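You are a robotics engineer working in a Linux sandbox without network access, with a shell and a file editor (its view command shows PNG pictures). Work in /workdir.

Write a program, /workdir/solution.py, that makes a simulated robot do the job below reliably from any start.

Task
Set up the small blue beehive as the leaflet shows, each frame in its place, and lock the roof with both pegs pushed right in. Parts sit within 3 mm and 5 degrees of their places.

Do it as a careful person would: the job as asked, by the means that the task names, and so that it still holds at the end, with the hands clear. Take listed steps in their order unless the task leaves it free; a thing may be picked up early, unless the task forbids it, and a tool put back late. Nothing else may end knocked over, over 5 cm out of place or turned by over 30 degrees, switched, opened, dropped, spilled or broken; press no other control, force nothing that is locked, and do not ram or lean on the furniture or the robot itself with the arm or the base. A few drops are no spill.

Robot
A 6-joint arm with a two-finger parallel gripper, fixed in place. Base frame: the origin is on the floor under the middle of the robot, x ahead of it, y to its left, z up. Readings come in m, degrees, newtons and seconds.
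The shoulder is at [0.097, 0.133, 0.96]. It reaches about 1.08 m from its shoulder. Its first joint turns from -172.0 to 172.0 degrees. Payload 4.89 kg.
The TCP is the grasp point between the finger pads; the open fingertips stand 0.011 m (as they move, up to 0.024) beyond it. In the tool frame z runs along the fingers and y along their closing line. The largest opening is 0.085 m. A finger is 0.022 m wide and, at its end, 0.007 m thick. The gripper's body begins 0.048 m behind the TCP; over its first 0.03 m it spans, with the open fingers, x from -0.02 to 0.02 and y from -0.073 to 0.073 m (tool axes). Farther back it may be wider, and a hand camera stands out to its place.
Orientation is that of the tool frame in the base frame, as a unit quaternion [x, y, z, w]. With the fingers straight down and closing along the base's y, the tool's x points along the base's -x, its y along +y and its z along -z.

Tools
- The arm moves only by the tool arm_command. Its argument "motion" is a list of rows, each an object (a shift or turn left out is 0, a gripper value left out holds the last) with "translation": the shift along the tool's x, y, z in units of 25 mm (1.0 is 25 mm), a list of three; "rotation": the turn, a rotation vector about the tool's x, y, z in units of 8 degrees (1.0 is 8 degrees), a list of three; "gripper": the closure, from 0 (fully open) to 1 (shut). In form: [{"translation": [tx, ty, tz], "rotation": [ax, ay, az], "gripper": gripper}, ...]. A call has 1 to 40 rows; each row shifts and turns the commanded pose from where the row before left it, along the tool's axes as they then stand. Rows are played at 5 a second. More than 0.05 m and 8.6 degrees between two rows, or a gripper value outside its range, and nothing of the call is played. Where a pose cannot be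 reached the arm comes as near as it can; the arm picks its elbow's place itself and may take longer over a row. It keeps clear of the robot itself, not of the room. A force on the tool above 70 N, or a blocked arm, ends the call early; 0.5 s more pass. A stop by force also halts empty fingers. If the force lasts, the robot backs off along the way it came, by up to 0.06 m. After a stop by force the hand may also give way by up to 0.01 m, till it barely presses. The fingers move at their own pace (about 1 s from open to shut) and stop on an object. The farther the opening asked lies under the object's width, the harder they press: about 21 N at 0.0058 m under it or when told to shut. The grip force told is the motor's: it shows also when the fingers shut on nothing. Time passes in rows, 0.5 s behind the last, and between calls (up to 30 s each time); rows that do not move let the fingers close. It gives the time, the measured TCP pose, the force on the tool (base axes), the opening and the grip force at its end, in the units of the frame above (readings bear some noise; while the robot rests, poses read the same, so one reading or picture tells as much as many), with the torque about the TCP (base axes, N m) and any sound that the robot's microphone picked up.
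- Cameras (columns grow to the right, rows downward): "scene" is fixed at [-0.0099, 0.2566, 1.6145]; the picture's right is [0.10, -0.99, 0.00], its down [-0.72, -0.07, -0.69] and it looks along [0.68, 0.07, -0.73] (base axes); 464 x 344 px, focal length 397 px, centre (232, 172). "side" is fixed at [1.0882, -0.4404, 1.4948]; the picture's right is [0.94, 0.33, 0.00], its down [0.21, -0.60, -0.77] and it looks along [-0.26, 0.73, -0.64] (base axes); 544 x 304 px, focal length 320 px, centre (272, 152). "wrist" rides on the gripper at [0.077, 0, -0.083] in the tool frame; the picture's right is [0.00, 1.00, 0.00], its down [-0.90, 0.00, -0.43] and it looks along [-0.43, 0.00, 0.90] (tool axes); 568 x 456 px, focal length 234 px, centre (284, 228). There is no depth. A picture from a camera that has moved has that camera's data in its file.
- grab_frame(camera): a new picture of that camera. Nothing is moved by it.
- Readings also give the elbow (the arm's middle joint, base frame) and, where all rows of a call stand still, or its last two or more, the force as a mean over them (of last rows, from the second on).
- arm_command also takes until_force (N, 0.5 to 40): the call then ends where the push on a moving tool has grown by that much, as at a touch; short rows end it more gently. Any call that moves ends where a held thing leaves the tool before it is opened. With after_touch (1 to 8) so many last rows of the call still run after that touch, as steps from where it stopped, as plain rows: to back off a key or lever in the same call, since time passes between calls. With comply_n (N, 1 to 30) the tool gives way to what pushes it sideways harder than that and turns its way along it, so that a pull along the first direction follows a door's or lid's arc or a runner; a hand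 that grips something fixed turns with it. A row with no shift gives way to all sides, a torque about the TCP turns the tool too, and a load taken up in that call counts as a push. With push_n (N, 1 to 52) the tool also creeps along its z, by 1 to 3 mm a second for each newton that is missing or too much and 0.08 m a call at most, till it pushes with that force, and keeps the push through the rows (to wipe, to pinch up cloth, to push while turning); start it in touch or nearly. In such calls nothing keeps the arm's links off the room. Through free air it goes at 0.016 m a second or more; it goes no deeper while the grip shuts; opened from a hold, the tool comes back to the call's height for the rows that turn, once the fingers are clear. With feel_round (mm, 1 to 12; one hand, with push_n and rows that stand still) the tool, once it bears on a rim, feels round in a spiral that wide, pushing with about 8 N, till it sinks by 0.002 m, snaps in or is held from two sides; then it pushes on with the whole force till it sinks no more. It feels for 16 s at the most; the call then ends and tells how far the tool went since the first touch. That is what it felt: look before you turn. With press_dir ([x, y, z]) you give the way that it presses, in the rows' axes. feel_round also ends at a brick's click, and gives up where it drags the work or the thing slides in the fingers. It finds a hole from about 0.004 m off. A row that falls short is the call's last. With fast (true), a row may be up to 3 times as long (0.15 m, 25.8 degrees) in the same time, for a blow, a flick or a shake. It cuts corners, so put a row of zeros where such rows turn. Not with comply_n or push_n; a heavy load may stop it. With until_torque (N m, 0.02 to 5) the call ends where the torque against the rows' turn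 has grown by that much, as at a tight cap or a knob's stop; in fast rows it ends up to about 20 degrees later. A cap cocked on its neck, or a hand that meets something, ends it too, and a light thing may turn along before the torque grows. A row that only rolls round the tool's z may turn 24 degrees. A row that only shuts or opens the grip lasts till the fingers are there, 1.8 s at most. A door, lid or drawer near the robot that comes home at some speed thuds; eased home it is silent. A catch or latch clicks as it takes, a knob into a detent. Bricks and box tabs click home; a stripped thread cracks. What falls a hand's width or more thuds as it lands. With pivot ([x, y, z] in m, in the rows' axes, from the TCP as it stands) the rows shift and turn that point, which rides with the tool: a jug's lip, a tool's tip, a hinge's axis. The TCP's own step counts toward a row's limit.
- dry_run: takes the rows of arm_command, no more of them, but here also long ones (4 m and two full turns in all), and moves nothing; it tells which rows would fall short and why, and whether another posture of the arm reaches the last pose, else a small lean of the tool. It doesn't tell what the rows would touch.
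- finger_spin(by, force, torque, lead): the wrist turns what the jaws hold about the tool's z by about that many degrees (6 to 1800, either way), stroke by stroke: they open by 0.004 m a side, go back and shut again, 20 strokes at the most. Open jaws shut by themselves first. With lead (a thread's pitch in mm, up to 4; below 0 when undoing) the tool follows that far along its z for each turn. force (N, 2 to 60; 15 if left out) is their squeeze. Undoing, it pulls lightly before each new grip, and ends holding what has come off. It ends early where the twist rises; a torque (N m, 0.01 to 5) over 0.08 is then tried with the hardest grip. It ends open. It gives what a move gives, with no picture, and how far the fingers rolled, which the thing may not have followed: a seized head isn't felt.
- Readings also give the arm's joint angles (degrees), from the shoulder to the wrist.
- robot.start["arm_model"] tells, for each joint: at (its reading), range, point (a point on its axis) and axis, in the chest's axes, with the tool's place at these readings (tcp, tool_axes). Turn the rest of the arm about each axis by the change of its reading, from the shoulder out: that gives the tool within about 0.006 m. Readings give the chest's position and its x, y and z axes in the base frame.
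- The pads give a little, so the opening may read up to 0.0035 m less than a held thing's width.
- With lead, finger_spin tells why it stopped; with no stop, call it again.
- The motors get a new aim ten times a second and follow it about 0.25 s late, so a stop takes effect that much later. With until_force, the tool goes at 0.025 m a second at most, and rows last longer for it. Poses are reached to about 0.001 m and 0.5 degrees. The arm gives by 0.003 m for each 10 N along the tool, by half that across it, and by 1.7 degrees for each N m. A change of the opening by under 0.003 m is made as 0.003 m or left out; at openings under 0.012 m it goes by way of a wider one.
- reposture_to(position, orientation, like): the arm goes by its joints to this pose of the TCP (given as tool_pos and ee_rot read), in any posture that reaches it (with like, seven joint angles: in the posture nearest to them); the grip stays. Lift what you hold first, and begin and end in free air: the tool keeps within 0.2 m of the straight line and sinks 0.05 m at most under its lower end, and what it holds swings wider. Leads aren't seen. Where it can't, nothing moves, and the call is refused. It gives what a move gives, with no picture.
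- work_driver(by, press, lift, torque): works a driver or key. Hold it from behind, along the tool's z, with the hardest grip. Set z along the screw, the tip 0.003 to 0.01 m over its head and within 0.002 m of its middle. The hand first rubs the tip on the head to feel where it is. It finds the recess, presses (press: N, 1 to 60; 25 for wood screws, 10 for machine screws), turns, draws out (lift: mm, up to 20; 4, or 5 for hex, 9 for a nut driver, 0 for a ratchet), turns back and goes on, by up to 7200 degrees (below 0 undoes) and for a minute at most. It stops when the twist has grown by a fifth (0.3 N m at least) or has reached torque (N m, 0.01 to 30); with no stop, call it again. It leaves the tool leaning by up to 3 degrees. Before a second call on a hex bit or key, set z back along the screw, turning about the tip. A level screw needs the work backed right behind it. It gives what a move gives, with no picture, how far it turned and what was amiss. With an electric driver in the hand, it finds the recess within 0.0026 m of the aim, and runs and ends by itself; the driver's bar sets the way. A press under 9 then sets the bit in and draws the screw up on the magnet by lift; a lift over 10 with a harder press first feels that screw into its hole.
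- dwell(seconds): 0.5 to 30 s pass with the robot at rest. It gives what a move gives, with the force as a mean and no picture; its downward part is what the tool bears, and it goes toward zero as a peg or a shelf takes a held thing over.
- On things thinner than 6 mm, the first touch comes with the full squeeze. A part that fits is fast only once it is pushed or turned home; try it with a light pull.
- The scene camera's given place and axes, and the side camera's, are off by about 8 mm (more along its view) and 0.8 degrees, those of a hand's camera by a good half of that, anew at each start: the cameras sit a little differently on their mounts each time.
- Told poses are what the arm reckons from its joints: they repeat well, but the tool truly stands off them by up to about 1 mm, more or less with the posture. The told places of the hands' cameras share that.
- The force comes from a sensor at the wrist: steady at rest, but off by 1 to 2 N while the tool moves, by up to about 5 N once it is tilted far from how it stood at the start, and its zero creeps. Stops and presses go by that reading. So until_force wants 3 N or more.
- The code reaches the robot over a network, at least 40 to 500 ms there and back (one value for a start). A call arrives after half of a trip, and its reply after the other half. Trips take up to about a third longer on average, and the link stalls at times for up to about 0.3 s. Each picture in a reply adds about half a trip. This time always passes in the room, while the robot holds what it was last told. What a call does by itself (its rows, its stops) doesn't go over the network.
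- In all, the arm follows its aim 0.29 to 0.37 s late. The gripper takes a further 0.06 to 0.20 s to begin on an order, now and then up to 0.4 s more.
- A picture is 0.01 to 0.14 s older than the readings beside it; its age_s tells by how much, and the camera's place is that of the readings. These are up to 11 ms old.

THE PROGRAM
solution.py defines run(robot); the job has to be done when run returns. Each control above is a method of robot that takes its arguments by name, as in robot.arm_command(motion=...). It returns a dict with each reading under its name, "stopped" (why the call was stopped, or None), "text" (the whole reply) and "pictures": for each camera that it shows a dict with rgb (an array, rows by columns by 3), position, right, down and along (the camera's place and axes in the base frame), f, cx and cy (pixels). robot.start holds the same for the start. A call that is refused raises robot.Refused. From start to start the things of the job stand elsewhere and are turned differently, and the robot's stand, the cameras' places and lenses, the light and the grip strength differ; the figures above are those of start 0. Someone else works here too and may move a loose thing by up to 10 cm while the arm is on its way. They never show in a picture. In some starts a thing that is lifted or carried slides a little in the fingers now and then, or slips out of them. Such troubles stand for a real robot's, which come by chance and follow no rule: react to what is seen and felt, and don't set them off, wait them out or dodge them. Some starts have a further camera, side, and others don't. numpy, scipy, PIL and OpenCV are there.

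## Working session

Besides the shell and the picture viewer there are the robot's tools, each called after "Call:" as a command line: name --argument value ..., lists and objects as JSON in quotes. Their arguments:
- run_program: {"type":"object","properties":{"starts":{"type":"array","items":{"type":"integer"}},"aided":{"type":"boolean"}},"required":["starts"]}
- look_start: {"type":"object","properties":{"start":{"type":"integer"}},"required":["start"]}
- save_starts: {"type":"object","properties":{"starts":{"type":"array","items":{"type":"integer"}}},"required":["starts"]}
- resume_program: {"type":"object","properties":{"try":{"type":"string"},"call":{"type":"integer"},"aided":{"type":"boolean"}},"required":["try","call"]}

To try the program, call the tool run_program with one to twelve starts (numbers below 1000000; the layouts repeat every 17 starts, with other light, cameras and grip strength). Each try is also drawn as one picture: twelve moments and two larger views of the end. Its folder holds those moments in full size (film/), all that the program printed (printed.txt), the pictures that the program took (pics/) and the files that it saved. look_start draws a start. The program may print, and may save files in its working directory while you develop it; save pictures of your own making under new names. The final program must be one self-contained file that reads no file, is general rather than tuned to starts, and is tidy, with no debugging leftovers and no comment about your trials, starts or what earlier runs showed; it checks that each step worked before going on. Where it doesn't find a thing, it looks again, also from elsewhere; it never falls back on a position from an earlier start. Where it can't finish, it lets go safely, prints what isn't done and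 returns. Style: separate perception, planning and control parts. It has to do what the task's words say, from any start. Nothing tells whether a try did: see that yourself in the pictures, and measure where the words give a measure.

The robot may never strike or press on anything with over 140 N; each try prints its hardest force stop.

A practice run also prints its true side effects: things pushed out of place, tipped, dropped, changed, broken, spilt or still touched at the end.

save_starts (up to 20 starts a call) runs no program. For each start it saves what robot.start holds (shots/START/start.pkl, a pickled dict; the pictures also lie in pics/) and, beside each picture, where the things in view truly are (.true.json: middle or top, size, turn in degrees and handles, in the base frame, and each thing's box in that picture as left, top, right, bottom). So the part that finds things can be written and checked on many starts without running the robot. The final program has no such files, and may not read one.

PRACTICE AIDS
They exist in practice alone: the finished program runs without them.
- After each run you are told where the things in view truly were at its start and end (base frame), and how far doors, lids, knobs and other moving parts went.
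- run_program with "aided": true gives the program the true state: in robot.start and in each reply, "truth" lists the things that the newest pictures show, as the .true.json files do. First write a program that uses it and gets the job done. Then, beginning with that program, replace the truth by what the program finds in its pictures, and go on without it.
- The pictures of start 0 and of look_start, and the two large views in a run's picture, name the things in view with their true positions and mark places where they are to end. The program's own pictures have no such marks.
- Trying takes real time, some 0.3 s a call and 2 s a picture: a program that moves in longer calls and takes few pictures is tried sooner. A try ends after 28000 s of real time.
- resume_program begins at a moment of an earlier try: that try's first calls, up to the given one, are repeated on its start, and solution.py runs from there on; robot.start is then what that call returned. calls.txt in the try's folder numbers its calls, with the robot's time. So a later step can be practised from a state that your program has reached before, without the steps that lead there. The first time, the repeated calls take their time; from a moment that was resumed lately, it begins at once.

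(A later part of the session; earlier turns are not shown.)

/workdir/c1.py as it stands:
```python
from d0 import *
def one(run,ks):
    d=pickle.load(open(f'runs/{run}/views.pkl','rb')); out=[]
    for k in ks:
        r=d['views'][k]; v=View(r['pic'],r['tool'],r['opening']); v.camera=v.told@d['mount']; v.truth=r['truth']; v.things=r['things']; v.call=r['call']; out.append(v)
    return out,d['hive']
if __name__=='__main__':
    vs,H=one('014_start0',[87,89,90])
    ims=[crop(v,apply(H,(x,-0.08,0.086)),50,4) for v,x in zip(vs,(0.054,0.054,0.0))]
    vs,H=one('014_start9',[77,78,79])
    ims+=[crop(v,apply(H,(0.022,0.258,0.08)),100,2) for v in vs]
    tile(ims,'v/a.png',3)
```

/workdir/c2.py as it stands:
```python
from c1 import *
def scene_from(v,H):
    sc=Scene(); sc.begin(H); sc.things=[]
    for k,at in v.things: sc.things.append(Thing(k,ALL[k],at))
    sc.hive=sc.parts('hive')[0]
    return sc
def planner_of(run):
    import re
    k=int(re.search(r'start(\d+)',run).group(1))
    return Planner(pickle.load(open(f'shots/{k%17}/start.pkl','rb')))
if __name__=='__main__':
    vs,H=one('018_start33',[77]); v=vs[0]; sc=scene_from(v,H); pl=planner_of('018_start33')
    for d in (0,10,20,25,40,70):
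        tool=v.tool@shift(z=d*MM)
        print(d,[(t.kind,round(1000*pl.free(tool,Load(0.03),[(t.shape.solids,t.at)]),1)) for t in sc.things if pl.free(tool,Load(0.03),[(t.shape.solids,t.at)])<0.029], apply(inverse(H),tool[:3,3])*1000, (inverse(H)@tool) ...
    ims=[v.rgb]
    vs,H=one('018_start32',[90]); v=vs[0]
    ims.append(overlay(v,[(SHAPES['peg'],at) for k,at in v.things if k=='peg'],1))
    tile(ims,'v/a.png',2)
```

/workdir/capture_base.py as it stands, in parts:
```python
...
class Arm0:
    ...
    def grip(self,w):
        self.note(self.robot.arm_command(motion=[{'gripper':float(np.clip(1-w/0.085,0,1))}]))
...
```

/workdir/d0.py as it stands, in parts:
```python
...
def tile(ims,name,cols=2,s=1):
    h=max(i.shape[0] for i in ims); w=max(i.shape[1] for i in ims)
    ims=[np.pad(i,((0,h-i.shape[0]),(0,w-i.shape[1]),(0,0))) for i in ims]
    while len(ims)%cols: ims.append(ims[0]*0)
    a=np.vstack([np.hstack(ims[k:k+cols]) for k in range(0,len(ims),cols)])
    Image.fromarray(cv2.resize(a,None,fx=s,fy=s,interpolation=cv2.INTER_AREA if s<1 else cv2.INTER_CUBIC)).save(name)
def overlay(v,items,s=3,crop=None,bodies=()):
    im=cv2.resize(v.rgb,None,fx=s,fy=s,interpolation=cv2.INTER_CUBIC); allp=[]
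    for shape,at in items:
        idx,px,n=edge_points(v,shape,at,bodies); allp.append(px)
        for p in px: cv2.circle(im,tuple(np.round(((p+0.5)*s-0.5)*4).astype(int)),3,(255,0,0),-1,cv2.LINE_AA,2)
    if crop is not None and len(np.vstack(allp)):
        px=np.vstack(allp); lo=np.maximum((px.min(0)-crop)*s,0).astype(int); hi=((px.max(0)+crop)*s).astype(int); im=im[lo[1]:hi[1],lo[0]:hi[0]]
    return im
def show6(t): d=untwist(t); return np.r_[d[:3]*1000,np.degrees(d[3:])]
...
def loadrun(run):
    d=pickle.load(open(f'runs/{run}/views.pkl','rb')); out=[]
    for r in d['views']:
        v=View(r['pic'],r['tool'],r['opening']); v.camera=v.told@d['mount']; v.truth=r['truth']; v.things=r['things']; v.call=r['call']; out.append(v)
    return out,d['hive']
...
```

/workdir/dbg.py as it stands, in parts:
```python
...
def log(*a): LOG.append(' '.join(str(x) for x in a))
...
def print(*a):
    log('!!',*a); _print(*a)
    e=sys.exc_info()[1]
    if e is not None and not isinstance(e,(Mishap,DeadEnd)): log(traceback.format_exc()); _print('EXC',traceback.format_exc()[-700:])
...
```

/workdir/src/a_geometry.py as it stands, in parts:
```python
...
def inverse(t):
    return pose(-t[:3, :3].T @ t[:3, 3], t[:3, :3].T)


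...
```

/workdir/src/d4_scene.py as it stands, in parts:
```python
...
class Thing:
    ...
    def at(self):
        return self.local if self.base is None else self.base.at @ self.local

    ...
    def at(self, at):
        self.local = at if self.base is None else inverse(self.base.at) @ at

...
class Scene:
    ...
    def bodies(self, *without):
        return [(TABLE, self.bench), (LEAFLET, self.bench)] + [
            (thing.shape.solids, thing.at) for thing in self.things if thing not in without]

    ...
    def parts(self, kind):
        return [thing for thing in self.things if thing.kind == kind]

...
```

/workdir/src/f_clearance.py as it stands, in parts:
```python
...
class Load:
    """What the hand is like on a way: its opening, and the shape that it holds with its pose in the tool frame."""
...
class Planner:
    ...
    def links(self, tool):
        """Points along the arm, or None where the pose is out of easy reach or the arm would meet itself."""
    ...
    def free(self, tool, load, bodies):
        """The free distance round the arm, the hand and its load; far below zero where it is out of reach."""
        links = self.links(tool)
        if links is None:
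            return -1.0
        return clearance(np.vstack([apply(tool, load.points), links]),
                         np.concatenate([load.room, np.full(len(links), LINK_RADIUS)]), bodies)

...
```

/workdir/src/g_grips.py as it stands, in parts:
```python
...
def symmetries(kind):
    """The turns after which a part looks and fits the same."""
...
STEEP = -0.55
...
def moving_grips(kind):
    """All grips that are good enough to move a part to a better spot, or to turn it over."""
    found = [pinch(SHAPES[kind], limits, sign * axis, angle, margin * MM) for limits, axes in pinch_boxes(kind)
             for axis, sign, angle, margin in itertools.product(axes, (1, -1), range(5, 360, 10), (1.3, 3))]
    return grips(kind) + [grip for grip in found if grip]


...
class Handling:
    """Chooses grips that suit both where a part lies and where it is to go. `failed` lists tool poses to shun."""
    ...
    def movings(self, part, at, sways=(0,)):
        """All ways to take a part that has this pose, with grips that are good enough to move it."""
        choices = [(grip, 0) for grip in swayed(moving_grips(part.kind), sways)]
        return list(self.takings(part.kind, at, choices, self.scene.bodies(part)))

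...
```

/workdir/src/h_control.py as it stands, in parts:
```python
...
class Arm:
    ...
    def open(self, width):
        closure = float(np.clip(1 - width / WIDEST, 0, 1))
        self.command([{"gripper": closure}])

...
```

Call:
run_program --starts '[51,52,53,54,55,56,57,58,59,60,61,62]' --aided true

```text
start 51: the program ran to its end; ended at 1010 s after 442 calls; force stops 0; side effects: none; picture: runs/021_start51/film.png
truly, at the start (base frame, m): red-marked honey frame middle [0.501, 0.623, 0.806], turned -45.0 degrees; pale wax frame middle [0.599, 0.525, 0.806], turned -45.0 degrees; pale wax frame middle [0.469, 0.655, 0.806], turned -45.0 degrees; red-marked honey frame middle [0.566, 0.558, 0.806], turned -45.0 degrees; frame feeder middle [0.534, 0.59, 0.806], turned -45.0 degrees; entrance gate middle [0.819, 0.065, 0.778], turned -45.0 degrees; crown board middle [0.414, 0.463, 0.766], turned -45.0 degrees; queen cage middle [1.015, 0.016, 0.747], turned 150.0 degrees; cork bung middle [0.79, 0.028, 0.763], turned 105.0 degrees; hive roof middle [0.914, 0.248, 0.811], turned 51.0 degrees; roof peg middle [0.62, 0.25, 0.76], turned -121.0 degrees; roof peg middle [0.651, 0.18, 0.76], turned 79.0 degrees; hive body middle [0.695, 0.363, 0.81], turned -45.0 degrees; hive board middle [0.668, 0.336, 0.791], turned -45.0 degrees
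truly, at the end (base frame, m): red-marked honey frame middle [0.734, 0.349, 0.819], turned -45.0 degrees; pale wax frame middle [0.681, 0.4, 0.819], turned -45.0 degrees; pale wax frame middle [0.708, 0.375, 0.819], turned -45.0 degrees; red-marked honey frame middle [0.657, 0.426, 0.819], turned -45.0 degrees; frame feeder middle [0.76, 0.325, 0.819], turned -45.0 degrees; entrance gate middle [0.658, 0.324, 0.79], turned -45.0 degrees; crown board middle [0.709, 0.376, 0.877], turned -45.0 degrees; queen cage middle [0.696, 0.387, 0.861], turned 136.0 degrees; hive roof middle [0.709, 0.377, 0.886], turned -45.0 degrees; roof peg middle [0.616, 0.36, 0.836], turned -46.0 degrees; roof peg middle [0.693, 0.284, 0.837], turned -45.0 degrees; hive body middle [0.696, 0.363, 0.81], turned -45.0 degrees; hive board middle [0.668, 0.336, 0.791], turned -45.0 degrees
DROP cork row 19 of 21
cork in the round hole: the cork slipped out
DROP queen cage row 17 of 50
queen cage in the slot: the queen cage slipped out
roof on the hive: an earlier part has left its place
DROP peg row 13 of 34
right peg in: the peg slipped out
the hive is set up and locked
real 936s cpu 69s

start 52: the program ran to its end; ended at 1008 s after 435 calls; force stops 0; side effects: none; picture: runs/021_start52/film.png
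truly, at the start (base frame, m): red-marked honey frame middle [0.466, 0.729, 0.806], turned -45.0 degrees; pale wax frame middle [0.563, 0.632, 0.806], turned -45.0 degrees; pale wax frame middle [0.433, 0.762, 0.806], turned -45.0 degrees; red-marked honey frame middle [0.531, 0.664, 0.806], turned -45.0 degrees; frame feeder middle [0.498, 0.697, 0.806], turned -45.0 degrees; entrance gate middle [0.783, 0.171, 0.778], turned -45.0 degrees; crown board middle [0.303, 0.634, 0.766], turned -22.0 degrees; queen cage middle [0.899, 0.033, 0.747], turned 137.0 degrees; cork bung middle [0.74, 0.149, 0.763], turned -44.0 degrees; hive roof middle [0.923, 0.272, 0.811], turned 132.0 degrees; roof peg middle [0.628, 0.305, 0.76], turned 86.0 degrees; roof peg middle [0.745, 0.286, 0.76], turned 48.0 degrees; hive board middle [0.633, 0.442, 0.791], turned -45.0 degrees; hive body middle [0.66, 0.469, 0.81], turned -45.0 degrees
truly, at the end (base frame, m): red-marked honey frame middle [0.697, 0.456, 0.819], turned -45.0 degrees; pale wax frame middle [0.646, 0.507, 0.819], turned -45.0 degrees; pale wax frame middle [0.672, 0.482, 0.819], turned -46.0 degrees; red-marked honey frame middle [0.62, 0.533, 0.819], turned -45.0 degrees; frame feeder middle [0.722, 0.43, 0.819], turned -45.0 degrees; entrance gate middle [0.621, 0.431, 0.79], turned -45.0 degrees; crown board middle [0.673, 0.482, 0.877], turned -45.0 degrees; queen cage middle [0.66, 0.495, 0.861], turned 135.0 degrees; cork bung middle [0.723, 0.43, 0.876], turned -20.0 degrees; hive roof middle [0.674, 0.482, 0.886], turned -45.0 degrees; roof peg middle [0.581, 0.466, 0.837], turned -45.0 degrees; roof peg middle [0.657, 0.39, 0.837], turned -45.0 degrees; hive body middle [0.66, 0.47, 0.81], turned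 -45.0 degrees; hive board middle [0.633, 0.442, 0.791], turned -45.0 degrees
DROP wax frame row 8 of 31
wax frame in slot 3: the wax frame slipped out
DROP feeder row 22 of 29
feeder in slot 5: the feeder slipped out
DROP roof row 23 of 59
roof on the hive: the roof slipped out
the hive is set up and locked
real 944s cpu 68s

start 53: the program ran to its end; ended at 1159 s after 499 calls; force stops 0; side effects: none; picture: runs/021_start53/film.png
truly, at the start (base frame, m): red-marked honey frame middle [0.501, 0.623, 0.806], turned -45.0 degrees; pale wax frame middle [0.599, 0.525, 0.806], turned -45.0 degrees; pale wax frame middle [0.469, 0.655, 0.806], turned -45.0 degrees; red-marked honey frame middle [0.566, 0.558, 0.806], turned -45.0 degrees; frame feeder middle [0.534, 0.59, 0.806], turned -45.0 degrees; entrance gate middle [0.819, 0.065, 0.778], turned -45.0 degrees; crown board middle [0.328, 0.506, 0.766], turned -44.0 degrees; queen cage middle [0.909, 0.039, 0.779], turned -35.0 degrees; cork bung middle [0.774, 0.107, 0.763], turned 136.0 degrees; hive roof middle [0.911, 0.254, 0.811], turned -143.0 degrees; roof peg middle [0.628, 0.173, 0.76], turned 93.0 degrees; roof peg middle [0.739, 0.143, 0.76], turned 3.0 degrees; hive body middle [0.695, 0.363, 0.81], turned -45.0 degrees; hive board middle [0.668, 0.336, 0.791], turned -45.0 degrees
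truly, at the end (base frame, m): red-marked honey frame middle [0.734, 0.35, 0.819], turned -45.0 degrees; pale wax frame middle [0.683, 0.401, 0.819], turned -45.0 degrees; pale wax frame middle [0.708, 0.375, 0.819], turned -45.0 degrees; red-marked honey frame middle [0.657, 0.426, 0.819], turned -45.0 degrees; frame feeder middle [0.758, 0.324, 0.819], turned -45.0 degrees; entrance gate middle [0.657, 0.324, 0.79], turned -44.0 degrees; crown board middle [0.708, 0.374, 0.877], turned -45.0 degrees; queen cage middle [0.696, 0.386, 0.861], turned -45.0 degrees; cork bung middle [0.76, 0.323, 0.876], turned 165.0 degrees; hive roof middle [0.71, 0.375, 0.886], turned -45.0 degrees; roof peg middle [0.617, 0.359, 0.837], turned -44.0 degrees; roof peg middle [0.693, 0.283, 0.837], turned -45.0 degrees; hive body middle [0.696, 0.363, 0.81], turned -45.0 degrees; hive board middle [0.668, 0.336, 0.791], turned -45.0 degrees
DROP crown board row 21 of 29
crown board on the hive: the crown board slipped out
DROP cork row 10 of 19
cork in the round hole: the cork slipped out
DROP queen cage row 17 of 31
queen cage in the slot: the queen cage slipped out
queen cage in the slot: the queen cage does not go in
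the hive is set up and locked
real 1052s cpu 77s

start 54: the program ran to its end; ended at 1104 s after 425 calls; force stops 0; side effects: none; picture: runs/021_start54/film.png
truly, at the start (base frame, m): red-marked honey frame middle [0.36, 0.552, 0.806], turned -45.0 degrees; pale wax frame middle [0.457, 0.455, 0.806], turned -45.0 degrees; pale wax frame middle [0.327, 0.585, 0.806], turned -45.0 degrees; red-marked honey frame middle [0.425, 0.487, 0.806], turned -45.0 degrees; frame feeder middle [0.392, 0.52, 0.806], turned -45.0 degrees; entrance gate middle [0.677, -0.006, 0.778], turned -45.0 degrees; crown board middle [0.272, 0.392, 0.766], turned -45.0 degrees; queen cage middle [0.692, -0.125, 0.779], turned -104.0 degrees; cork bung middle [0.584, 0.01, 0.763], turned 77.0 degrees; hive roof middle [0.842, 0.156, 0.811], turned 88.0 degrees; roof peg middle [0.535, 0.142, 0.76], turned 29.0 degrees; roof peg middle [0.579, 0.063, 0.76], turned -45.0 degrees
truly, at the end (base frame, m): red-marked honey frame middle [0.591, 0.28, 0.819], turned -45.0 degrees; pale wax frame middle [0.541, 0.329, 0.819], turned -45.0 degrees; pale wax frame middle [0.566, 0.304, 0.819], turned -45.0 degrees; red-marked honey frame middle [0.516, 0.355, 0.819], turned -45.0 degrees; frame feeder middle [0.617, 0.253, 0.819], turned -46.0 degrees; entrance gate middle [0.516, 0.253, 0.79], turned -45.0 degrees; crown board middle [0.567, 0.303, 0.877], turned -45.0 degrees; queen cage middle [0.554, 0.316, 0.861], turned -45.0 degrees; cork bung middle [0.618, 0.252, 0.876], turned 142.0 degrees; hive roof middle [0.568, 0.305, 0.886], turned -45.0 degrees; roof peg middle [0.475, 0.288, 0.837], turned -45.0 degrees; roof peg middle [0.551, 0.212,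 0.837], turned -45.0 degrees; hive body middle [0.554, 0.293, 0.81], turned -45.0 degrees; hive board middle [0.527, 0.265, 0.791], turned -45.0 degrees
DROP gate row 16 of 25
gate in its guides: the gate slipped out
DROP wax frame row 4 of 19
wax frame in slot 2: the wax frame slipped out
DROP queen cage row 23 of 34
queen cage in the slot: the queen cage slipped out
the hive is set up and locked
real 965s cpu 59s

start 55: the program ran to its end; ended at 1340 s after 639 calls; force stops 0; side effects: none; picture: runs/021_start55/film.png
truly, at the start (base frame, m): red-marked honey frame middle [0.537, 0.658, 0.806], turned -45.0 degrees; pale wax frame middle [0.634, 0.561, 0.806], turned -45.0 degrees; pale wax frame middle [0.504, 0.691, 0.806], turned -45.0 degrees; red-marked honey frame middle [0.602, 0.593, 0.806], turned -45.0 degrees; frame feeder middle [0.569, 0.626, 0.806], turned -45.0 degrees; entrance gate middle [0.854, 0.1, 0.778], turned -45.0 degrees; crown board middle [0.449, 0.499, 0.766], turned -45.0 degrees; queen cage middle [0.957, 0.038, 0.779], turned -25.0 degrees; cork bung middle [0.851, 0.153, 0.763], turned 138.0 degrees; hive roof middle [0.957, 0.275, 0.811], turned 52.0 degrees; roof peg middle [0.611, 0.222, 0.76], turned 126.0 degrees; roof peg middle [0.691, 0.206, 0.76], turned 57.0 degrees
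truly, at the end (base frame, m): red-marked honey frame middle [0.77, 0.387, 0.819], turned -46.0 degrees; pale wax frame middle [0.72, 0.439, 0.819], turned -45.0 degrees; pale wax frame middle [0.745, 0.413, 0.819], turned -46.0 degrees; red-marked honey frame middle [0.694, 0.464, 0.819], turned -46.0 degrees; frame feeder middle [0.796, 0.361, 0.819], turned -45.0 degrees; entrance gate middle [0.693, 0.363, 0.79], turned -45.0 degrees; crown board middle [0.744, 0.414, 0.877], turned -45.0 degrees; queen cage middle [0.732, 0.428, 0.861], turned -45.0 degrees; cork bung middle [0.795, 0.363, 0.876], turned 123.0 degrees; hive roof middle [0.746, 0.415, 0.886], turned -45.0 degrees; roof peg middle [0.728, 0.322, 0.837], turned -45.0 degrees; roof peg middle [0.652, 0.399, 0.837], turned -46.0 degrees; hive body middle [0.733, 0.401, 0.81], turned -45.0 degrees; hive board middle [0.704, 0.371, 0.791], turned -45.0 degrees
DROP wax frame row 11 of 19
wax frame in slot 2: the wax frame slipped out
wax frame in slot 2: there is no way for the wax frame
wax frame in slot 3: the wax frame does not go in
DROP feeder row 7 of 29
feeder in slot 5: the feeder slipped out
feeder in slot 5: the feeder does not go in
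while putting it back: the feeder slipped out
DROP peg row 7 of 47
right peg in: the peg slipped out
the hive is set up and locked
real 1270s cpu 85s

start 56: the simulator could not run this start; take another

start 57: the program ran to its end; ended at 1414 s after 537 calls; force stops 0; side effects: none; picture: runs/021_start57/film.png
truly, at the start (base frame, m): red-marked honey frame middle [0.431, 0.552, 0.806], turned -45.0 degrees; pale wax frame middle [0.528, 0.455, 0.806], turned -45.0 degrees; pale wax frame middle [0.398, 0.585, 0.806], turned -45.0 degrees; red-marked honey frame middle [0.496, 0.487, 0.806], turned -45.0 degrees; frame feeder middle [0.463, 0.52, 0.806], turned -45.0 degrees; entrance gate middle [0.748, -0.006, 0.778], turned -45.0 degrees; crown board middle [0.301, 0.385, 0.766], turned 135.0 degrees; queen cage middle [0.851, -0.053, 0.779], turned 77.0 degrees; cork bung middle [0.686, -0.045, 0.763], turned 93.0 degrees; hive roof middle [0.906, 0.135, 0.811], turned -168.0 degrees; roof peg middle [0.566, 0.08, 0.76], turned 94.0 degrees; roof peg middle [0.617, 0.029, 0.76], turned -122.0 degrees; hive body middle [0.625, 0.293, 0.81], turned -45.0 degrees; hive board middle [0.597, 0.265, 0.791], turned -45.0 degrees
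truly, at the end (base frame, m): red-marked honey frame middle [0.661, 0.279, 0.819], turned -45.0 degrees; pale wax frame middle [0.611, 0.33, 0.819], turned 135.0 degrees; pale wax frame middle [0.636, 0.304, 0.819], turned -45.0 degrees; red-marked honey frame middle [0.586, 0.356, 0.819], turned -45.0 degrees; frame feeder middle [0.687, 0.253, 0.819], turned -45.0 degrees; entrance gate middle [0.586, 0.254, 0.79], turned -44.0 degrees; crown board middle [0.636, 0.305, 0.877], turned -45.0 degrees; queen cage middle [0.623, 0.318, 0.861], turned 135.0 degrees; cork bung middle [0.687, 0.254, 0.876], turned 68.0 degrees; hive roof middle [1.024, 0.037, 0.796], turned -135.0 degrees; roof peg middle [0.566, 0.08, 0.76], turned 94.0 degrees; roof peg middle [0.617, 0.029, 0.76], turned -122.0 degrees; hive body middle [0.625, 0.293, 0.81], turned -45.0 degrees; hive board middle [0.597, 0.265, 0.791], turned -45.0 degrees
DROP honey frame row 17 of 30
honey frame in slot 4: the honey frame slipped out
wax frame in slot 2: the wax frame met something on its way
wax frame in slot 2: the wax frame met something on its way
while putting it back: the arm did not get through
DROP cork row 13 of 21
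cork in the round hole: the cork slipped out
DROP roof row 23 of 45
roof on the hive: the roof slipped out
roof on the hive: the hand cannot get at the roof
roof on the hive: the hand cannot get at the roof
roof on the hive: the hand cannot get at the roof
roof on the hive: the hand cannot get at the roof
roof on the hive: the hand cannot get at the roof
roof on the hive: the hand cannot get at the roof
roof on the hive: the hand cannot get at the roof
gave up (too many tries at: roof on the hive); not done: roof on the hive, left peg in, right peg in, pegs pushed right in
real 1246s cpu 112s

start 58: the program ran to its end; ended at 825 s after 339 calls; force stops 0; side effects: none; picture: runs/021_start58/film.png
truly, at the start (base frame, m): red-marked honey frame middle [0.36, 0.694, 0.806], turned -45.0 degrees; pale wax frame middle [0.457, 0.596, 0.806], turned -45.0 degrees; pale wax frame middle [0.327, 0.726, 0.806], turned -45.0 degrees; red-marked honey frame middle [0.425, 0.629, 0.806], turned -45.0 degrees; frame feeder middle [0.392, 0.661, 0.806], turned -45.0 degrees; entrance gate middle [0.677, 0.136, 0.778], turned -45.0 degrees; crown board middle [0.189, 0.609, 0.766], turned -40.0 degrees; queen cage middle [0.655, 0.052, 0.779], turned 104.0 degrees; cork bung middle [0.622, 0.12, 0.763], turned 146.0 degrees; hive roof middle [0.852, 0.302, 0.811], turned 148.0 degrees; roof peg middle [0.547, 0.236, 0.76], turned -45.0 degrees; roof peg middle [0.595, 0.225, 0.76], turned -87.0 degrees; hive body middle [0.554, 0.434, 0.81], turned -45.0 degrees; hive board middle [0.527, 0.407, 0.791], turned -45.0 degrees
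truly, at the end (base frame, m): red-marked honey frame middle [0.591, 0.42, 0.819], turned -45.0 degrees; pale wax frame middle [0.54, 0.471, 0.819], turned -45.0 degrees; pale wax frame middle [0.566, 0.446, 0.819], turned -45.0 degrees; red-marked honey frame middle [0.515, 0.497, 0.819], turned -45.0 degrees; frame feeder middle [0.465, 0.587, 0.763], turned 55.0 degrees; entrance gate middle [0.515, 0.395, 0.79], turned -45.0 degrees; crown board middle [0.189, 0.609, 0.766], turned -40.0 degrees; queen cage middle [0.655, 0.052, 0.779], turned 104.0 degrees; cork bung middle [0.622, 0.12, 0.763], turned 146.0 degrees; hive roof middle [0.852, 0.302, 0.811], turned 148.0 degrees; roof peg middle [0.547, 0.236, 0.76], turned -45.0 degrees; roof peg middle [0.595, 0.225, 0.76], turned -87.0 degrees; hive body middle [0.554, 0.434, 0.81], turned -45.0 degrees; hive board middle [0.527, 0.407, 0.791], turned -45.0 degrees
DROP gate row 15 of 25
gate in its guides: the gate slipped out
honey frame in slot 1: the honey frame slipped out
DROP feeder row 13 of 30
feeder in slot 5: the feeder slipped out
feeder in slot 5: the feeder slipped out
feeder in slot 5: the hand cannot get at the feeder
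feeder in slot 5: the hand cannot get at the feeder
feeder in slot 5: the hand cannot get at the feeder
feeder in slot 5: the hand cannot get at the feeder
feeder in slot 5: the hand cannot get at the feeder
feeder in slot 5: the hand cannot get at the feeder
gave up (too many tries at: feeder in slot 5); not done: feeder in slot 5, crown board on the hive, cork in the round hole, queen cage in the slot, roof on the hive, left peg in, right peg in, pegs pushed right in
real 842s cpu 64s

start 59: the program ran to its end; ended at 2347 s after 822 calls; force stops 0; side effects: hv peg1 on the floor; picture: runs/021_start59/film.png
truly, at the start (base frame, m): red-marked honey frame middle [0.325, 0.588, 0.806], turned -45.0 degrees; pale wax frame middle [0.422, 0.49, 0.806], turned -45.0 degrees; pale wax frame middle [0.292, 0.62, 0.806], turned -45.0 degrees; red-marked honey frame middle [0.39, 0.523, 0.806], turned -45.0 degrees; frame feeder middle [0.357, 0.555, 0.806], turned -45.0 degrees; entrance gate middle [0.642, 0.03, 0.778], turned -45.0 degrees; crown board middle [0.233, 0.453, 0.766], turned -32.0 degrees; queen cage middle [0.591, 0.143, 0.779], turned 6.0 degrees; cork bung middle [0.58, 0.057, 0.763], turned -45.0 degrees; hive roof middle [0.8, 0.168, 0.811], turned 51.0 degrees; roof peg middle [0.465, 0.139, 0.76], turned -120.0 degrees; roof peg middle [0.532, 0.068, 0.76], turned 148.0 degrees
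truly, at the end (base frame, m): red-marked honey frame middle [0.555, 0.314, 0.819], turned -45.0 degrees; pale wax frame middle [0.505, 0.365, 0.819], turned -45.0 degrees; pale wax frame middle [0.531, 0.34, 0.819], turned -45.0 degrees; red-marked honey frame middle [0.48, 0.391, 0.819], turned -45.0 degrees; frame feeder middle [0.581, 0.289, 0.819], turned -45.0 degrees; entrance gate middle [0.48, 0.289, 0.79], turned -45.0 degrees; crown board middle [0.531, 0.339, 0.877], turned -45.0 degrees; queen cage middle [0.518, 0.352, 0.861], turned -45.0 degrees; cork bung middle [0.582, 0.289, 0.876], turned 11.0 degrees; hive roof middle [0.532, 0.341, 0.886], turned -45.0 degrees; roof peg middle [0.439, 0.324, 0.837], turned -45.0 degrees; roof peg middle [0.468, -0.396, 0.022], turned -145.0 degrees; hive body middle [0.519, 0.328, 0.81], turned -45.0 degrees; hive board middle [0.491, 0.301, 0.791], turned -45.0 degrees
DROP honey frame row 21 of 30
honey frame in slot 4: the honey frame slipped out
DROP roof row 12 of 37
roof on the hive: the roof slipped out
DROP peg row 11 of 51
right peg in: the peg slipped out
gave up (the peg was not found); not done: right peg in, pegs pushed right in
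real 1682s cpu 127s

start 60: the program ran to its end; ended at 2448 s after 808 calls; force stops 0; side effects: none; picture: runs/021_start60/film.png
truly, at the start (base frame, m): red-marked honey frame middle [0.501, 0.694, 0.806], turned -45.0 degrees; pale wax frame middle [0.599, 0.596, 0.806], turned -45.0 degrees; pale wax frame middle [0.469, 0.726, 0.806], turned -45.0 degrees; red-marked honey frame middle [0.566, 0.629, 0.806], turned -45.0 degrees; frame feeder middle [0.534, 0.661, 0.806], turned -45.0 degrees; entrance gate middle [0.819, 0.136, 0.778], turned -45.0 degrees; crown board middle [0.414, 0.534, 0.766], turned -45.0 degrees; queen cage middle [0.867, 0.026, 0.779], turned -17.0 degrees; cork bung middle [0.748, 0.132, 0.763], turned -1.0 degrees; hive roof middle [0.991, 0.277, 0.811], turned 8.0 degrees; roof peg middle [0.663, 0.256, 0.76], turned 83.0 degrees; roof peg middle [0.757, 0.259, 0.76], turned 138.0 degrees
truly, at the end (base frame, m): red-marked honey frame middle [0.732, 0.421, 0.819], turned -45.0 degrees; pale wax frame middle [0.682, 0.472, 0.819], turned -45.0 degrees; pale wax frame middle [0.708, 0.446, 0.819], turned -45.0 degrees; red-marked honey frame middle [0.657, 0.497, 0.819], turned -45.0 degrees; frame feeder middle [0.757, 0.394, 0.819], turned -45.0 degrees; entrance gate middle [0.657, 0.394, 0.79], turned -45.0 degrees; crown board middle [0.706, 0.446, 0.877], turned -45.0 degrees; queen cage middle [0.693, 0.459, 0.861], turned -46.0 degrees; cork bung middle [0.756, 0.395, 0.876], turned 12.0 degrees; hive roof middle [1.106, 0.341, 0.798], turned -163.0 degrees; roof peg middle [0.663, 0.256, 0.76], turned 83.0 degrees; roof peg middle [0.757, 0.259, 0.76], turned 138.0 degrees; hive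 body middle [0.695, 0.434, 0.81], turned -45.0 degrees; hive board middle [0.668, 0.407, 0.791], turned -45.0 degrees
DROP wax frame row 5 of 19
wax frame in slot 2: the wax frame slipped out
wax frame in slot 2: the wax frame slipped out
wax frame in slot 2: the wax frame slipped out
DROP queen cage row 4 of 33
queen cage in the slot: the queen cage slipped out
DROP roof row 19 of 31
roof on the hive: the roof slipped out
roof on the hive: an earlier part has left its place
gave up (the roof was not found); not done: roof on the hive, left peg in, right peg in, pegs pushed right in
real 1748s cpu 193s

start 61: the program ran to its end; ended at 727 s after 190 calls; force stops 0; side effects: none; picture: runs/021_start61/film.png
truly, at the start (base frame, m): red-marked honey frame middle [0.289, 0.623, 0.806], turned -45.0 degrees; pale wax frame middle [0.387, 0.525, 0.806], turned -45.0 degrees; pale wax frame middle [0.257, 0.655, 0.806], turned -45.0 degrees; red-marked honey frame middle [0.354, 0.558, 0.806], turned -45.0 degrees; frame feeder middle [0.322, 0.59, 0.806], turned -45.0 degrees; entrance gate middle [0.607, 0.065, 0.778], turned -45.0 degrees; crown board middle [0.202, 0.463, 0.766], turned -45.0 degrees; queen cage middle [0.719, 0.015, 0.779], turned -131.0 degrees; cork bung middle [0.617, 0.139, 0.763], turned -95.0 degrees; hive roof middle [0.752, 0.218, 0.811], turned -62.0 degrees; roof peg middle [0.459, 0.2, 0.76], turned -137.0 degrees; roof peg middle [0.552, 0.187, 0.76], turned 144.0 degrees; hive body middle [0.483, 0.363, 0.81], turned -45.0 degrees; hive board middle [0.456, 0.336, 0.791], turned -45.0 degrees
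truly, at the end (base frame, m): red-marked honey frame middle [0.289, 0.623, 0.806], turned -45.0 degrees; pale wax frame middle [0.387, 0.525, 0.806], turned -45.0 degrees; pale wax frame middle [0.257, 0.655, 0.806], turned -45.0 degrees; red-marked honey frame middle [0.354, 0.558, 0.806], turned -45.0 degrees; frame feeder middle [0.322, 0.59, 0.806], turned -45.0 degrees; entrance gate middle [0.42, 0.325, 0.788], turned 109.0 degrees; crown board middle [0.202, 0.463, 0.766], turned -45.0 degrees; queen cage middle [0.719, 0.015, 0.779], turned -131.0 degrees; cork bung middle [0.617, 0.139, 0.763], turned -96.0 degrees; hive roof middle [0.752, 0.218, 0.811], turned -62.0 degrees; roof peg middle [0.459, 0.2, 0.76], turned -137.0 degrees; roof peg middle [0.552, 0.187, 0.76], turned 144.0 degrees; hive body middle [0.483, 0.363, 0.81], turned -45.0 degrees; hive board middle [0.456, 0.336, 0.791], turned -45.0 degrees
DROP gate row 19 of 25
gate in its guides: the gate slipped out
gate in its guides: the hand cannot get at the gate
gate in its guides: the hand cannot get at the gate
gate in its guides: the hand cannot get at the gate
gate in its guides: the hand cannot get at the gate
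gate in its guides: the hand cannot get at the gate
gate in its guides: the hand cannot get at the gate
gate in its guides: the hand cannot get at the gate
gave up (too many tries at: gate in its guides); not done: gate in its guides, honey frame in slot 1, honey frame in slot 4, wax frame in slot 2, wax frame in slot 3, feeder in slot 5, crown board on the hive, cork in the round hole, queen cage in the slot, roof on the hive, left peg in, right peg in, pegs pushed right in
real 738s cpu 177s

start 62: the program ran to its end; ended at 1925 s after 709 calls; force stops 0; side effects: none; picture: runs/021_start62/film.png
truly, at the start (base frame, m): red-marked honey frame middle [0.43, 0.764, 0.806], turned -45.0 degrees; pale wax frame middle [0.528, 0.667, 0.806], turned -45.0 degrees; pale wax frame middle [0.398, 0.797, 0.806], turned -45.0 degrees; red-marked honey frame middle [0.496, 0.699, 0.806], turned -45.0 degrees; frame feeder middle [0.463, 0.732, 0.806], turned -45.0 degrees; entrance gate middle [0.748, 0.207, 0.778], turned -45.0 degrees; crown board middle [0.351, 0.634, 0.766], turned 139.0 degrees; queen cage middle [0.843, 0.059, 0.747], turned 129.0 degrees; cork bung middle [0.718, 0.141, 0.763], turned -148.0 degrees; hive roof middle [0.894, 0.362, 0.811], turned 137.0 degrees; roof peg middle [0.565, 0.332, 0.76], turned 10.0 degrees; roof peg middle [0.722, 0.362, 0.76], turned -14.0 degrees; hive board middle [0.597, 0.477, 0.791], turned -45.0 degrees; hive body middle [0.625, 0.505, 0.81], turned -45.0 degrees
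truly, at the end (base frame, m): red-marked honey frame middle [0.662, 0.49, 0.819], turned -45.0 degrees; pale wax frame middle [0.611, 0.541, 0.819], turned -45.0 degrees; pale wax frame middle [0.637, 0.517, 0.819], turned -45.0 degrees; red-marked honey frame middle [0.585, 0.568, 0.819], turned -45.0 degrees; frame feeder middle [0.687, 0.465, 0.819], turned -45.0 degrees; entrance gate middle [0.586, 0.465, 0.79], turned -45.0 degrees; crown board middle [0.635, 0.516, 0.877], turned -45.0 degrees; queen cage middle [0.623, 0.529, 0.861], turned -44.0 degrees; cork bung middle [0.685, 0.465, 0.876], turned -115.0 degrees; hive roof middle [0.774, 0.185, 0.833], turned 170.0 degrees; roof peg middle [0.565, 0.332, 0.76], turned 10.0 degrees; roof peg middle [0.722, 0.362, 0.76], turned -14.0 degrees; hive body middle [0.625, 0.505, 0.81], turned -45.0 degrees; hive board middle [0.597, 0.477, 0.791], turned -45.0 degrees
DROP honey frame row 6 of 30
honey frame in slot 4: the honey frame slipped out
honey frame in slot 4: the honey frame slipped out
wax frame in slot 2: the wax frame slipped out
wax frame in slot 2: the wax frame slipped out
queen cage in the slot: the grip on the queen cage failed
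queen cage in the slot: the grip on the queen cage failed
queen cage in the slot: the grip on the queen cage failed
DROP queen cage row 10 of 43
queen cage in the slot: the queen cage slipped out
DROP roof row 24 of 61
roof on the hive: the roof slipped out
roof on the hive: the hand cannot get at the roof
roof on the hive: the hand cannot get at the roof
roof on the hive: the hand cannot get at the roof
roof on the hive: the hand cannot get at the roof
roof on the hive: the hand cannot get at the roof
roof on the hive: the hand cannot get at the roof
roof on the hive: the hand cannot get at the roof
gave up (too many tries at: roof on the hive); not done: roof on the hive, left peg in, right peg in, pegs pushed right in
real 1584s cpu 184s
```

```bash
cd /workdir && cat > q3.py <<'E'
import glob,re
for f in sorted(glob.glob('runs/0*/log.txt')):
    L=open(f).read().split('\n')
    for i,l in enumerate(L):
        if 'slipped out' in l and not any('DROP' in x for x in L[max(0,i-2):i]):
            pre=[x for x in L[max(0,i-8):i] if x.strip().startswith('#') or 'track_held' in x]
            rec=[x for x in L[i:i+3] if 'recover' in x]
            st=[x for x in L[i:i+8] if 'stray' in x]
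            pl=[x for x in L[max(0,i-25):i] if 'plan' in x]
            print(f[5:16],l[3:].split(':')[-1][:30],'| from',pl and pl[-1].split(' at ')[-1][:22],'|',rec and rec[0].split('part')[-1],'|',st and st[0].split(']',2)[-1][:40],'|',pre and pre[-1][3:60])
E
python q3.py | cut -c1-230
```

```text
014_start2/  the roof slipped out | from [230.2 58.0 0.4 0.1 -0 | [] | [] | #222 follow False left=[86.4 215.9 -19.7 -17.0 -0.3 -97.1
014_start4/  the gate slipped out | from [297.4 -142.8 -0.0 0.0 | [] | [] | #97 follow False left=[24.8 45.0 79.1 -0.2 -0.0 0.4]
015_start21  the wax frame slipped out | from [-183.0 29.4 96.7 0.1  |    recover held=wax frame tool [-184.4 28.2 125.3 0.3 0.0 0.2] | [] | #94 feel False left=[0.6 -0.4 -0.1 0.0 0.0 0.0] F=[0.1 1.
015_start22  the honey frame slipped out | from [-321.2 27.9 97.6 0.0  |    recover held=honey frame tool [-321.1 26.7 125.8 0.3 0.0 -0.1] | [] | #88 feel False left=[-0.4 0.4 -0.2 -0.0 0.1 0.0] F=[-0.3 
015_start23  the honey frame slipped out | from [-321.0 30.0 97.4 -0.0 |    recover held=honey frame tool [-319.3 28.2 230.6 -0.9 -1.0 -0.0] | [] | #76 follow False left=[28.8 -355.1 5.7 -1.0 -0.5 -0.0]
015_start23  the peg slipped out | from [181.7 -208.5 8.0 0.0  |    recover held=peg tool [87.7 -171.8 86.2 21.3 -4.1 -23.5] | [] | #288 follow False left=[-6.1 36.8 -19.1 -9.3 -3.0 -21.9]
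015_start26  the wax frame slipped out | from [-366.3 30.3 97.9 -0.0 |    recover held=wax frame tool [-367.1 29.8 126.8 0.0 -0.0 -0.1] | [] | #117 feel False left=[0.1 0.2 0.6 0.0 0.0 0.0] F=[0.9 0. 
017_start20  the wax frame slipped out | from [-366.7 29.6 97.7 -0.0 |  [-366.   28.  140.] | [] | #132 follow False left=[29.4 -365.5 -33.2 0.1 -0.0 0.1]
017_start26  the crown board slipped out | from [-270.2 -144.8 0.2 0.0 |  [-177.  -76.  146.] | [] | #174 follow False left=[-75.6 -177.2 -49.4 0.3 -0.1 0.1]
018_start20  the honey frame slipped out | from [-320.8 30.2 97.4 -0.0 |  [ 36.  -1. 105.] |  [45. -0. 75.] tilt 2 | #86 feel False left=[-0.2 -0.5 11.6 -0.2 -0.3 0.4] F=[-0.
018_start26  the honey frame slipped out | from [-228.9 30.2 97.3 0.0  |  [-229.   30.  170.] |  [-234.   31.   54.] tilt 1 | #60 follow False left=[30.4 -157.5 -2.3 -0.1 -0.0 0.0]
018_start26  the wax frame slipped out | from [-182.6 30.1 96.7 -0.0 |  [-75.  18. 187.] |  [-132.   25.   42.] tilt 28 | #183 follow False left=[20.3 -74.9 11.3 -0.1 0.2 0.2]
018_start37  the feeder slipped out | from [-275.0 29.3 97.2 0.0  |  [-275.   29.  188.] |  [-266.   31.   57.] tilt 2 | #133 follow False left=[29.8 -345.9 9.5 1.0 -0.6 -0.0]
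019_start49  the honey frame slipped out | from [-1.1 -165.9 84.5 0.1  |  [ 35.  -3. 177.] |  [ 38.   5. 120.] tilt 31 | #169 follow False left=[-3.3 -0.7 4.4 0.0 0.1 -1.6]
020_start55  the feeder slipped out | from [-274.9 29.7 97.5 0.0  |  [-10.  19. 187.] |  [-51.  22. 155.] tilt 5 | #162 follow False left=[19.2 -82.2 14.6 0.1 -0.1 -0.1]
020_start56  the honey frame slipped out | from [-320.9 29.6 97.3 0.0  |  [-157.   36.  186.] |  None | #80 follow False left=[36.9 -192.6 12.4 0.3 0.0 0.1]
020_start59  the wax frame slipped out | from [-366.3 30.6 97.1 -0.0 |  [-366.   33.  144.] |  [-366.   33.   55.] tilt 0 | #265 follow False left=[32.7 -366.1 -26.6 -0.3 0.1 0.0]
020_start60  the honey frame slipped out | from [-140.3 -1.2 84.9 -0.0 |  [-142.   -1.  142.] |  [-143.   -0.   42.] tilt 0 | #88 follow False left=[-1.1 -70.1 -30.4 0.0 0.1 -0.0]
020_start60  the honey frame slipped out | from [-321.0 29.3 97.0 0.0  |  [-320.   29.  166.] |  [-317.   27.   55.] tilt 0 | #173 follow False left=[27.7 -355.9 -8.7 0.2 0.2 -0.3]
021_start55  the feeder slipped out | from [] | [] |  [-41.  31. 156.] tilt 5 | #403 follow False left=[9.5 186.8 91.1 -0.1 -0.4 0.8]
021_start58  the honey frame slipped out | from [-229.0 30.2 97.4 0.0  |  [-229.   29.  135.] |  [-229.   29.   55.] tilt 0 | #92 follow False left=[29.0 -156.9 -37.8 0.1 0.0 0.1]
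021_start58  the feeder slipped out | from [-215.1 32.8 101.0 -0. |  [-75.  31. 192.] |  [-171.   29.   11.] tilt 90 | #247 follow False left=[30.3 -147.9 24.2 -1.7 -0.5 -0.6]
021_start60  the wax frame slipped out | from [-184.8 25.6 96.6 0.0  |  [-186.   26.  149.] |  [-188.   27.   55.] tilt 3 | #128 follow False left=[25.1 -150.6 -23.4 -0.3 0.7 0.1]
021_start60  the wax frame slipped out | from [-186.5 27.0 96.3 0.1  |  [-185.   27.   67.] |  [-187.   27.   55.] tilt 3 | #162 feel False left=[0.3 0.0 0.5 0.0 0.0 0.0] F=[ 0.3  0
021_start62  the honey frame slipped out | from [-318.9 29.5 97.2 0.7  |  [-193.   37.  187.] |  None | #111 follow False left=[37.9 -229.1 15.4 -0.1 0.1 0.3]
021_start62  the wax frame slipped out | from [-179.0 30.0 97.9 0.0  |  [-43.   2. 188.] |  [-19.  10.  61.] tilt 83 | #185 follow False left=[2.3 -7.3 15.6 0.1 -0.0 0.1]
021_start62  the wax frame slipped out | from [23.0 5.2 65.7 -91.2 4 |  [ 16. -94. 152.] |  None | #214 follow False left=[95.3 -142.1 97.6 11.7 -26.4 69.0]
```

```bash
cd /workdir && cat > q4.py <<'E'
from c2 import *
import sys
ims=[]
for run,k in (('021_start58',-2),('021_start58',-3),('021_start61',-2),('021_start61',-3),('021_start57',-2),('021_start62',-2)):
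    vs,H=loadrun(run); v=vs[k]
    kind={'58':'feeder','61':'gate'}.get(run[-2:],'roof')
    print(run,len(vs),[(kk,show6(inverse(H)@at)) for kk,at in v.things if kk==kind])
    ims.append(overlay(v,[(ALL[kk],at) for kk,at in v.things if kk==kind],1))
tile(ims,'v/a.png',3)
E
python q4.py
```

```text
021_start58 131 [('feeder', array([-128.83,   29.02,   10.06,    0.43,   90.35,   -0.33]))]
021_start58 131 [('feeder', array([-128.83,   29.02,   10.06,    0.43,   90.35,   -0.33]))]
021_start61 90 [('gate', array([  8.98, -89.53,  36.91,  -2.38, -91.64,  -1.41]))]
021_start61 90 [('gate', array([  8.98, -89.53,  36.91,  -2.38, -91.64,  -1.41]))]
021_start57 196 []
021_start62 272 [('roof', array([ 341.38, -152.83,  137.16,   51.83, -165.65,  -23.99]))]
```

View /workdir/v/a.png

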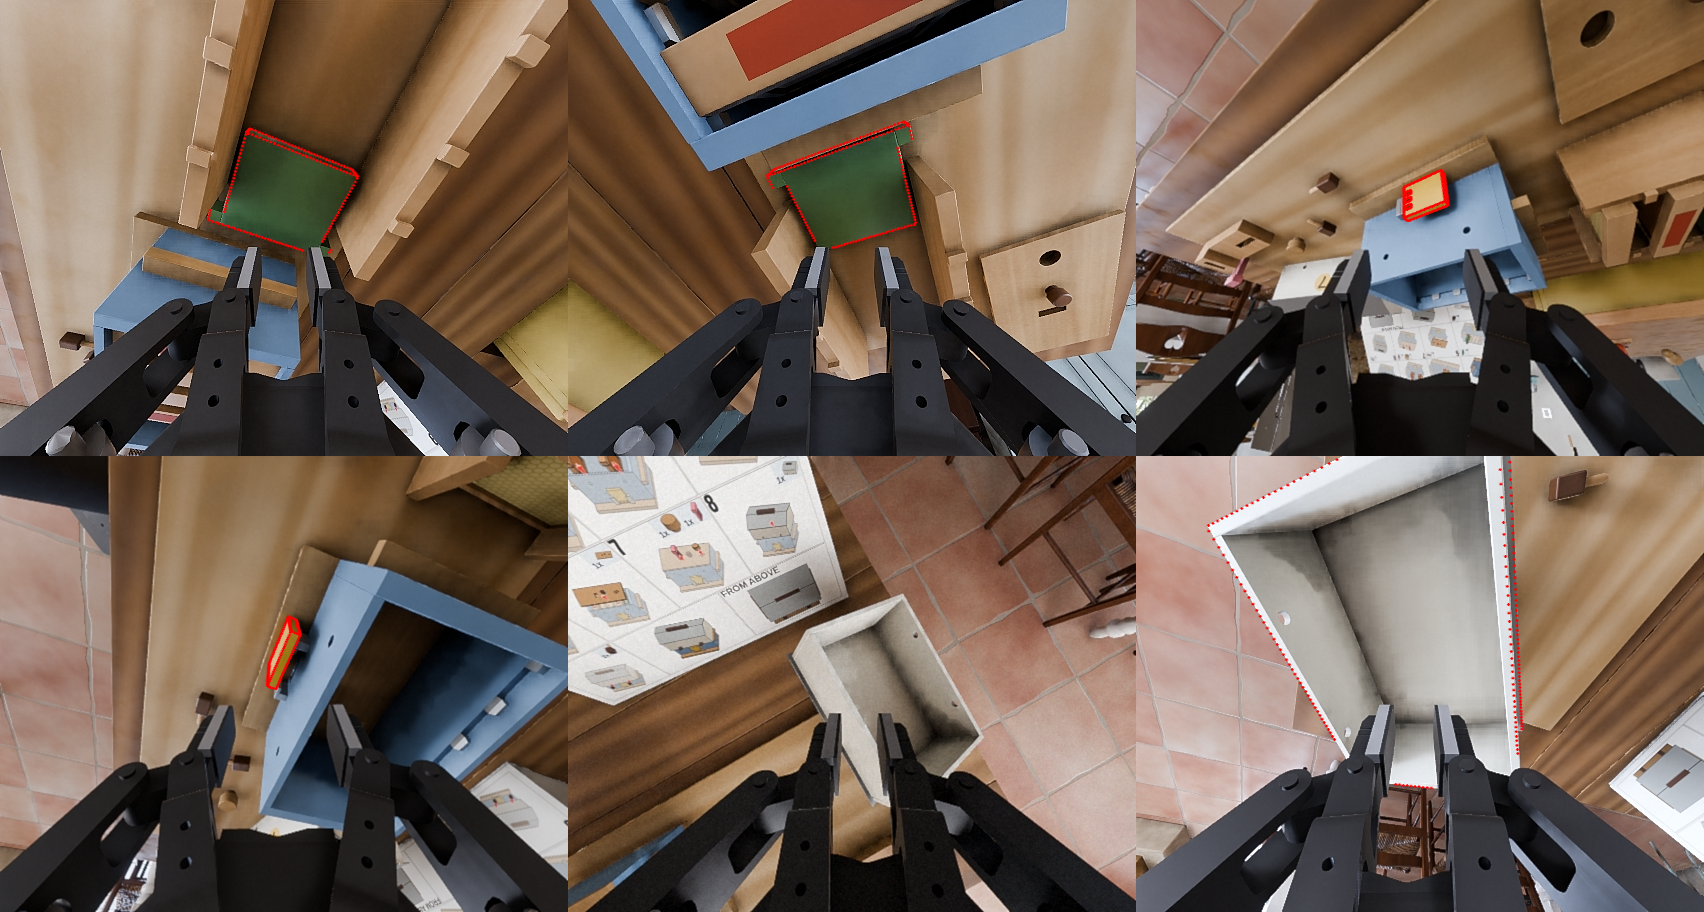

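```bash
cd /workdir && cat > q2.py <<'E'
from c2 import *
vs,H=loadrun('021_start61')
v=vs[-2]; sc=scene_from(v,H); pl=planner_of('021_start61'); h=Handling(pl,sc)
part=sc.parts('gate')[0]; bodies=sc.bodies(part)
t=time.time(); tk=h.movings(part,part.at); print(len(tk),time.time()-t)
for k in tk[:30]:
    tool=part.at@k.symmetry@k.grip.tool
    print(round(k.grip.width*1000),k.opening,round(k.cost,1),(inverse(H)@tool)[:3,2],(inverse(H)@tool)[:3,0])
n=0
for g in moving_grips('gate'):
  for s in symmetries('gate'):
    tool=part.at@s@g.tool
    if tool[2,2]<STEEP and abs(g.width-0.052)<1e-4:
        z=(inverse(H)@tool)[:3,2]
        if z[1]>0.5: print(z,(inverse(H)@tool)[:3,0],pl.links(tool) is not None,round(1000*pl.free(tool,Load(0.058),bodies),1))
E
python q2.py
```

```text
24 1.8097684383392334
52 0.066 0.8 [ 0.03  0.08 -1.  ] [-0.04 -1.   -0.08]
52 0.066 0.8 [ 0.03  0.08 -1.  ] [-0.04 -1.   -0.08]
52 0.066 1.0 [ 0.03  0.08 -1.  ] [-0.04 -1.   -0.08]
52 0.066 1.0 [ 0.03  0.08 -1.  ] [-0.04 -1.   -0.08]
52 0.066 1.1 [ 0.04  0.25 -0.97] [-0.03 -0.97 -0.25]
52 0.066 1.1 [ 0.04  0.25 -0.97] [-0.03 -0.97 -0.25]
52 0.066 1.5 [ 0.04  0.41 -0.91] [-0.03 -0.91 -0.41]
52 0.066 1.5 [ 0.04  0.41 -0.91] [-0.03 -0.91 -0.41]
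52 0.066 1.8 [ 0.04  0.25 -0.97] [-0.03 -0.97 -0.25]
52 0.066 1.8 [ 0.04  0.25 -0.97] [-0.03 -0.97 -0.25]
52 0.066 1.9 [ 0.05  0.56 -0.82] [-0.02 -0.82 -0.57]
52 0.066 1.9 [ 0.05  0.56 -0.82] [-0.02 -0.82 -0.57]
52 0.066 2.2 [ 0.03  0.08 -1.  ] [0.04 1.   0.08]
52 0.066 2.2 [ 0.03  0.08 -1.  ] [0.04 1.   0.08]
52 0.066 2.4 [ 0.03  0.08 -1.  ] [0.04 1.   0.08]
52 0.066 2.4 [ 0.03  0.08 -1.  ] [0.04 1.   0.08]
52 0.066 2.4 [ 0.04  0.25 -0.97] [0.03 0.97 0.25]
52 0.066 2.4 [ 0.04  0.25 -0.97] [0.03 0.97 0.25]
52 0.066 2.8 [ 0.04  0.41 -0.91] [0.03 0.91 0.41]
52 0.066 2.8 [ 0.04  0.41 -0.91] [0.03 0.91 0.41]
52 0.066 3.1 [ 0.04  0.25 -0.97] [0.03 0.97 0.25]
52 0.066 3.1 [ 0.04  0.25 -0.97] [0.03 0.97 0.25]
52 0.066 3.2 [ 0.05  0.56 -0.82] [0.02 0.82 0.57]
52 0.066 3.2 [ 0.05  0.56 -0.82] [0.02 0.82 0.57]
[ 0.05  0.81 -0.58] [-0.   -0.58 -0.81] False -1000.0
[ 0.05  0.7  -0.71] [-0.01 -0.71 -0.7 ] False -1000.0
[ 0.05  0.56 -0.82] [-0.02 -0.82 -0.57] True 8.0
[ 0.05  0.81 -0.58] [-0.   -0.58 -0.81] False -1000.0
[ 0.05  0.7  -0.71] [-0.01 -0.71 -0.7 ] False -1000.0
[ 0.05  0.56 -0.82] [-0.02 -0.82 -0.57] True 8.0
[ 0.05  0.56 -0.82] [0.02 0.82 0.57] True 8.0
[ 0.05  0.7  -0.71] [0.01 0.71 0.7 ] False -1000.0
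[ 0.05  0.81 -0.58] [0.   0.58 0.81] False -1000.0
[ 0.05  0.56 -0.82] [0.02 0.82 0.57] True 8.0
[ 0.05  0.7  -0.71] [0.01 0.71 0.7 ] False -1000.0
[ 0.05  0.81 -0.58] [0.   0.58 0.81] False -1000.0
```

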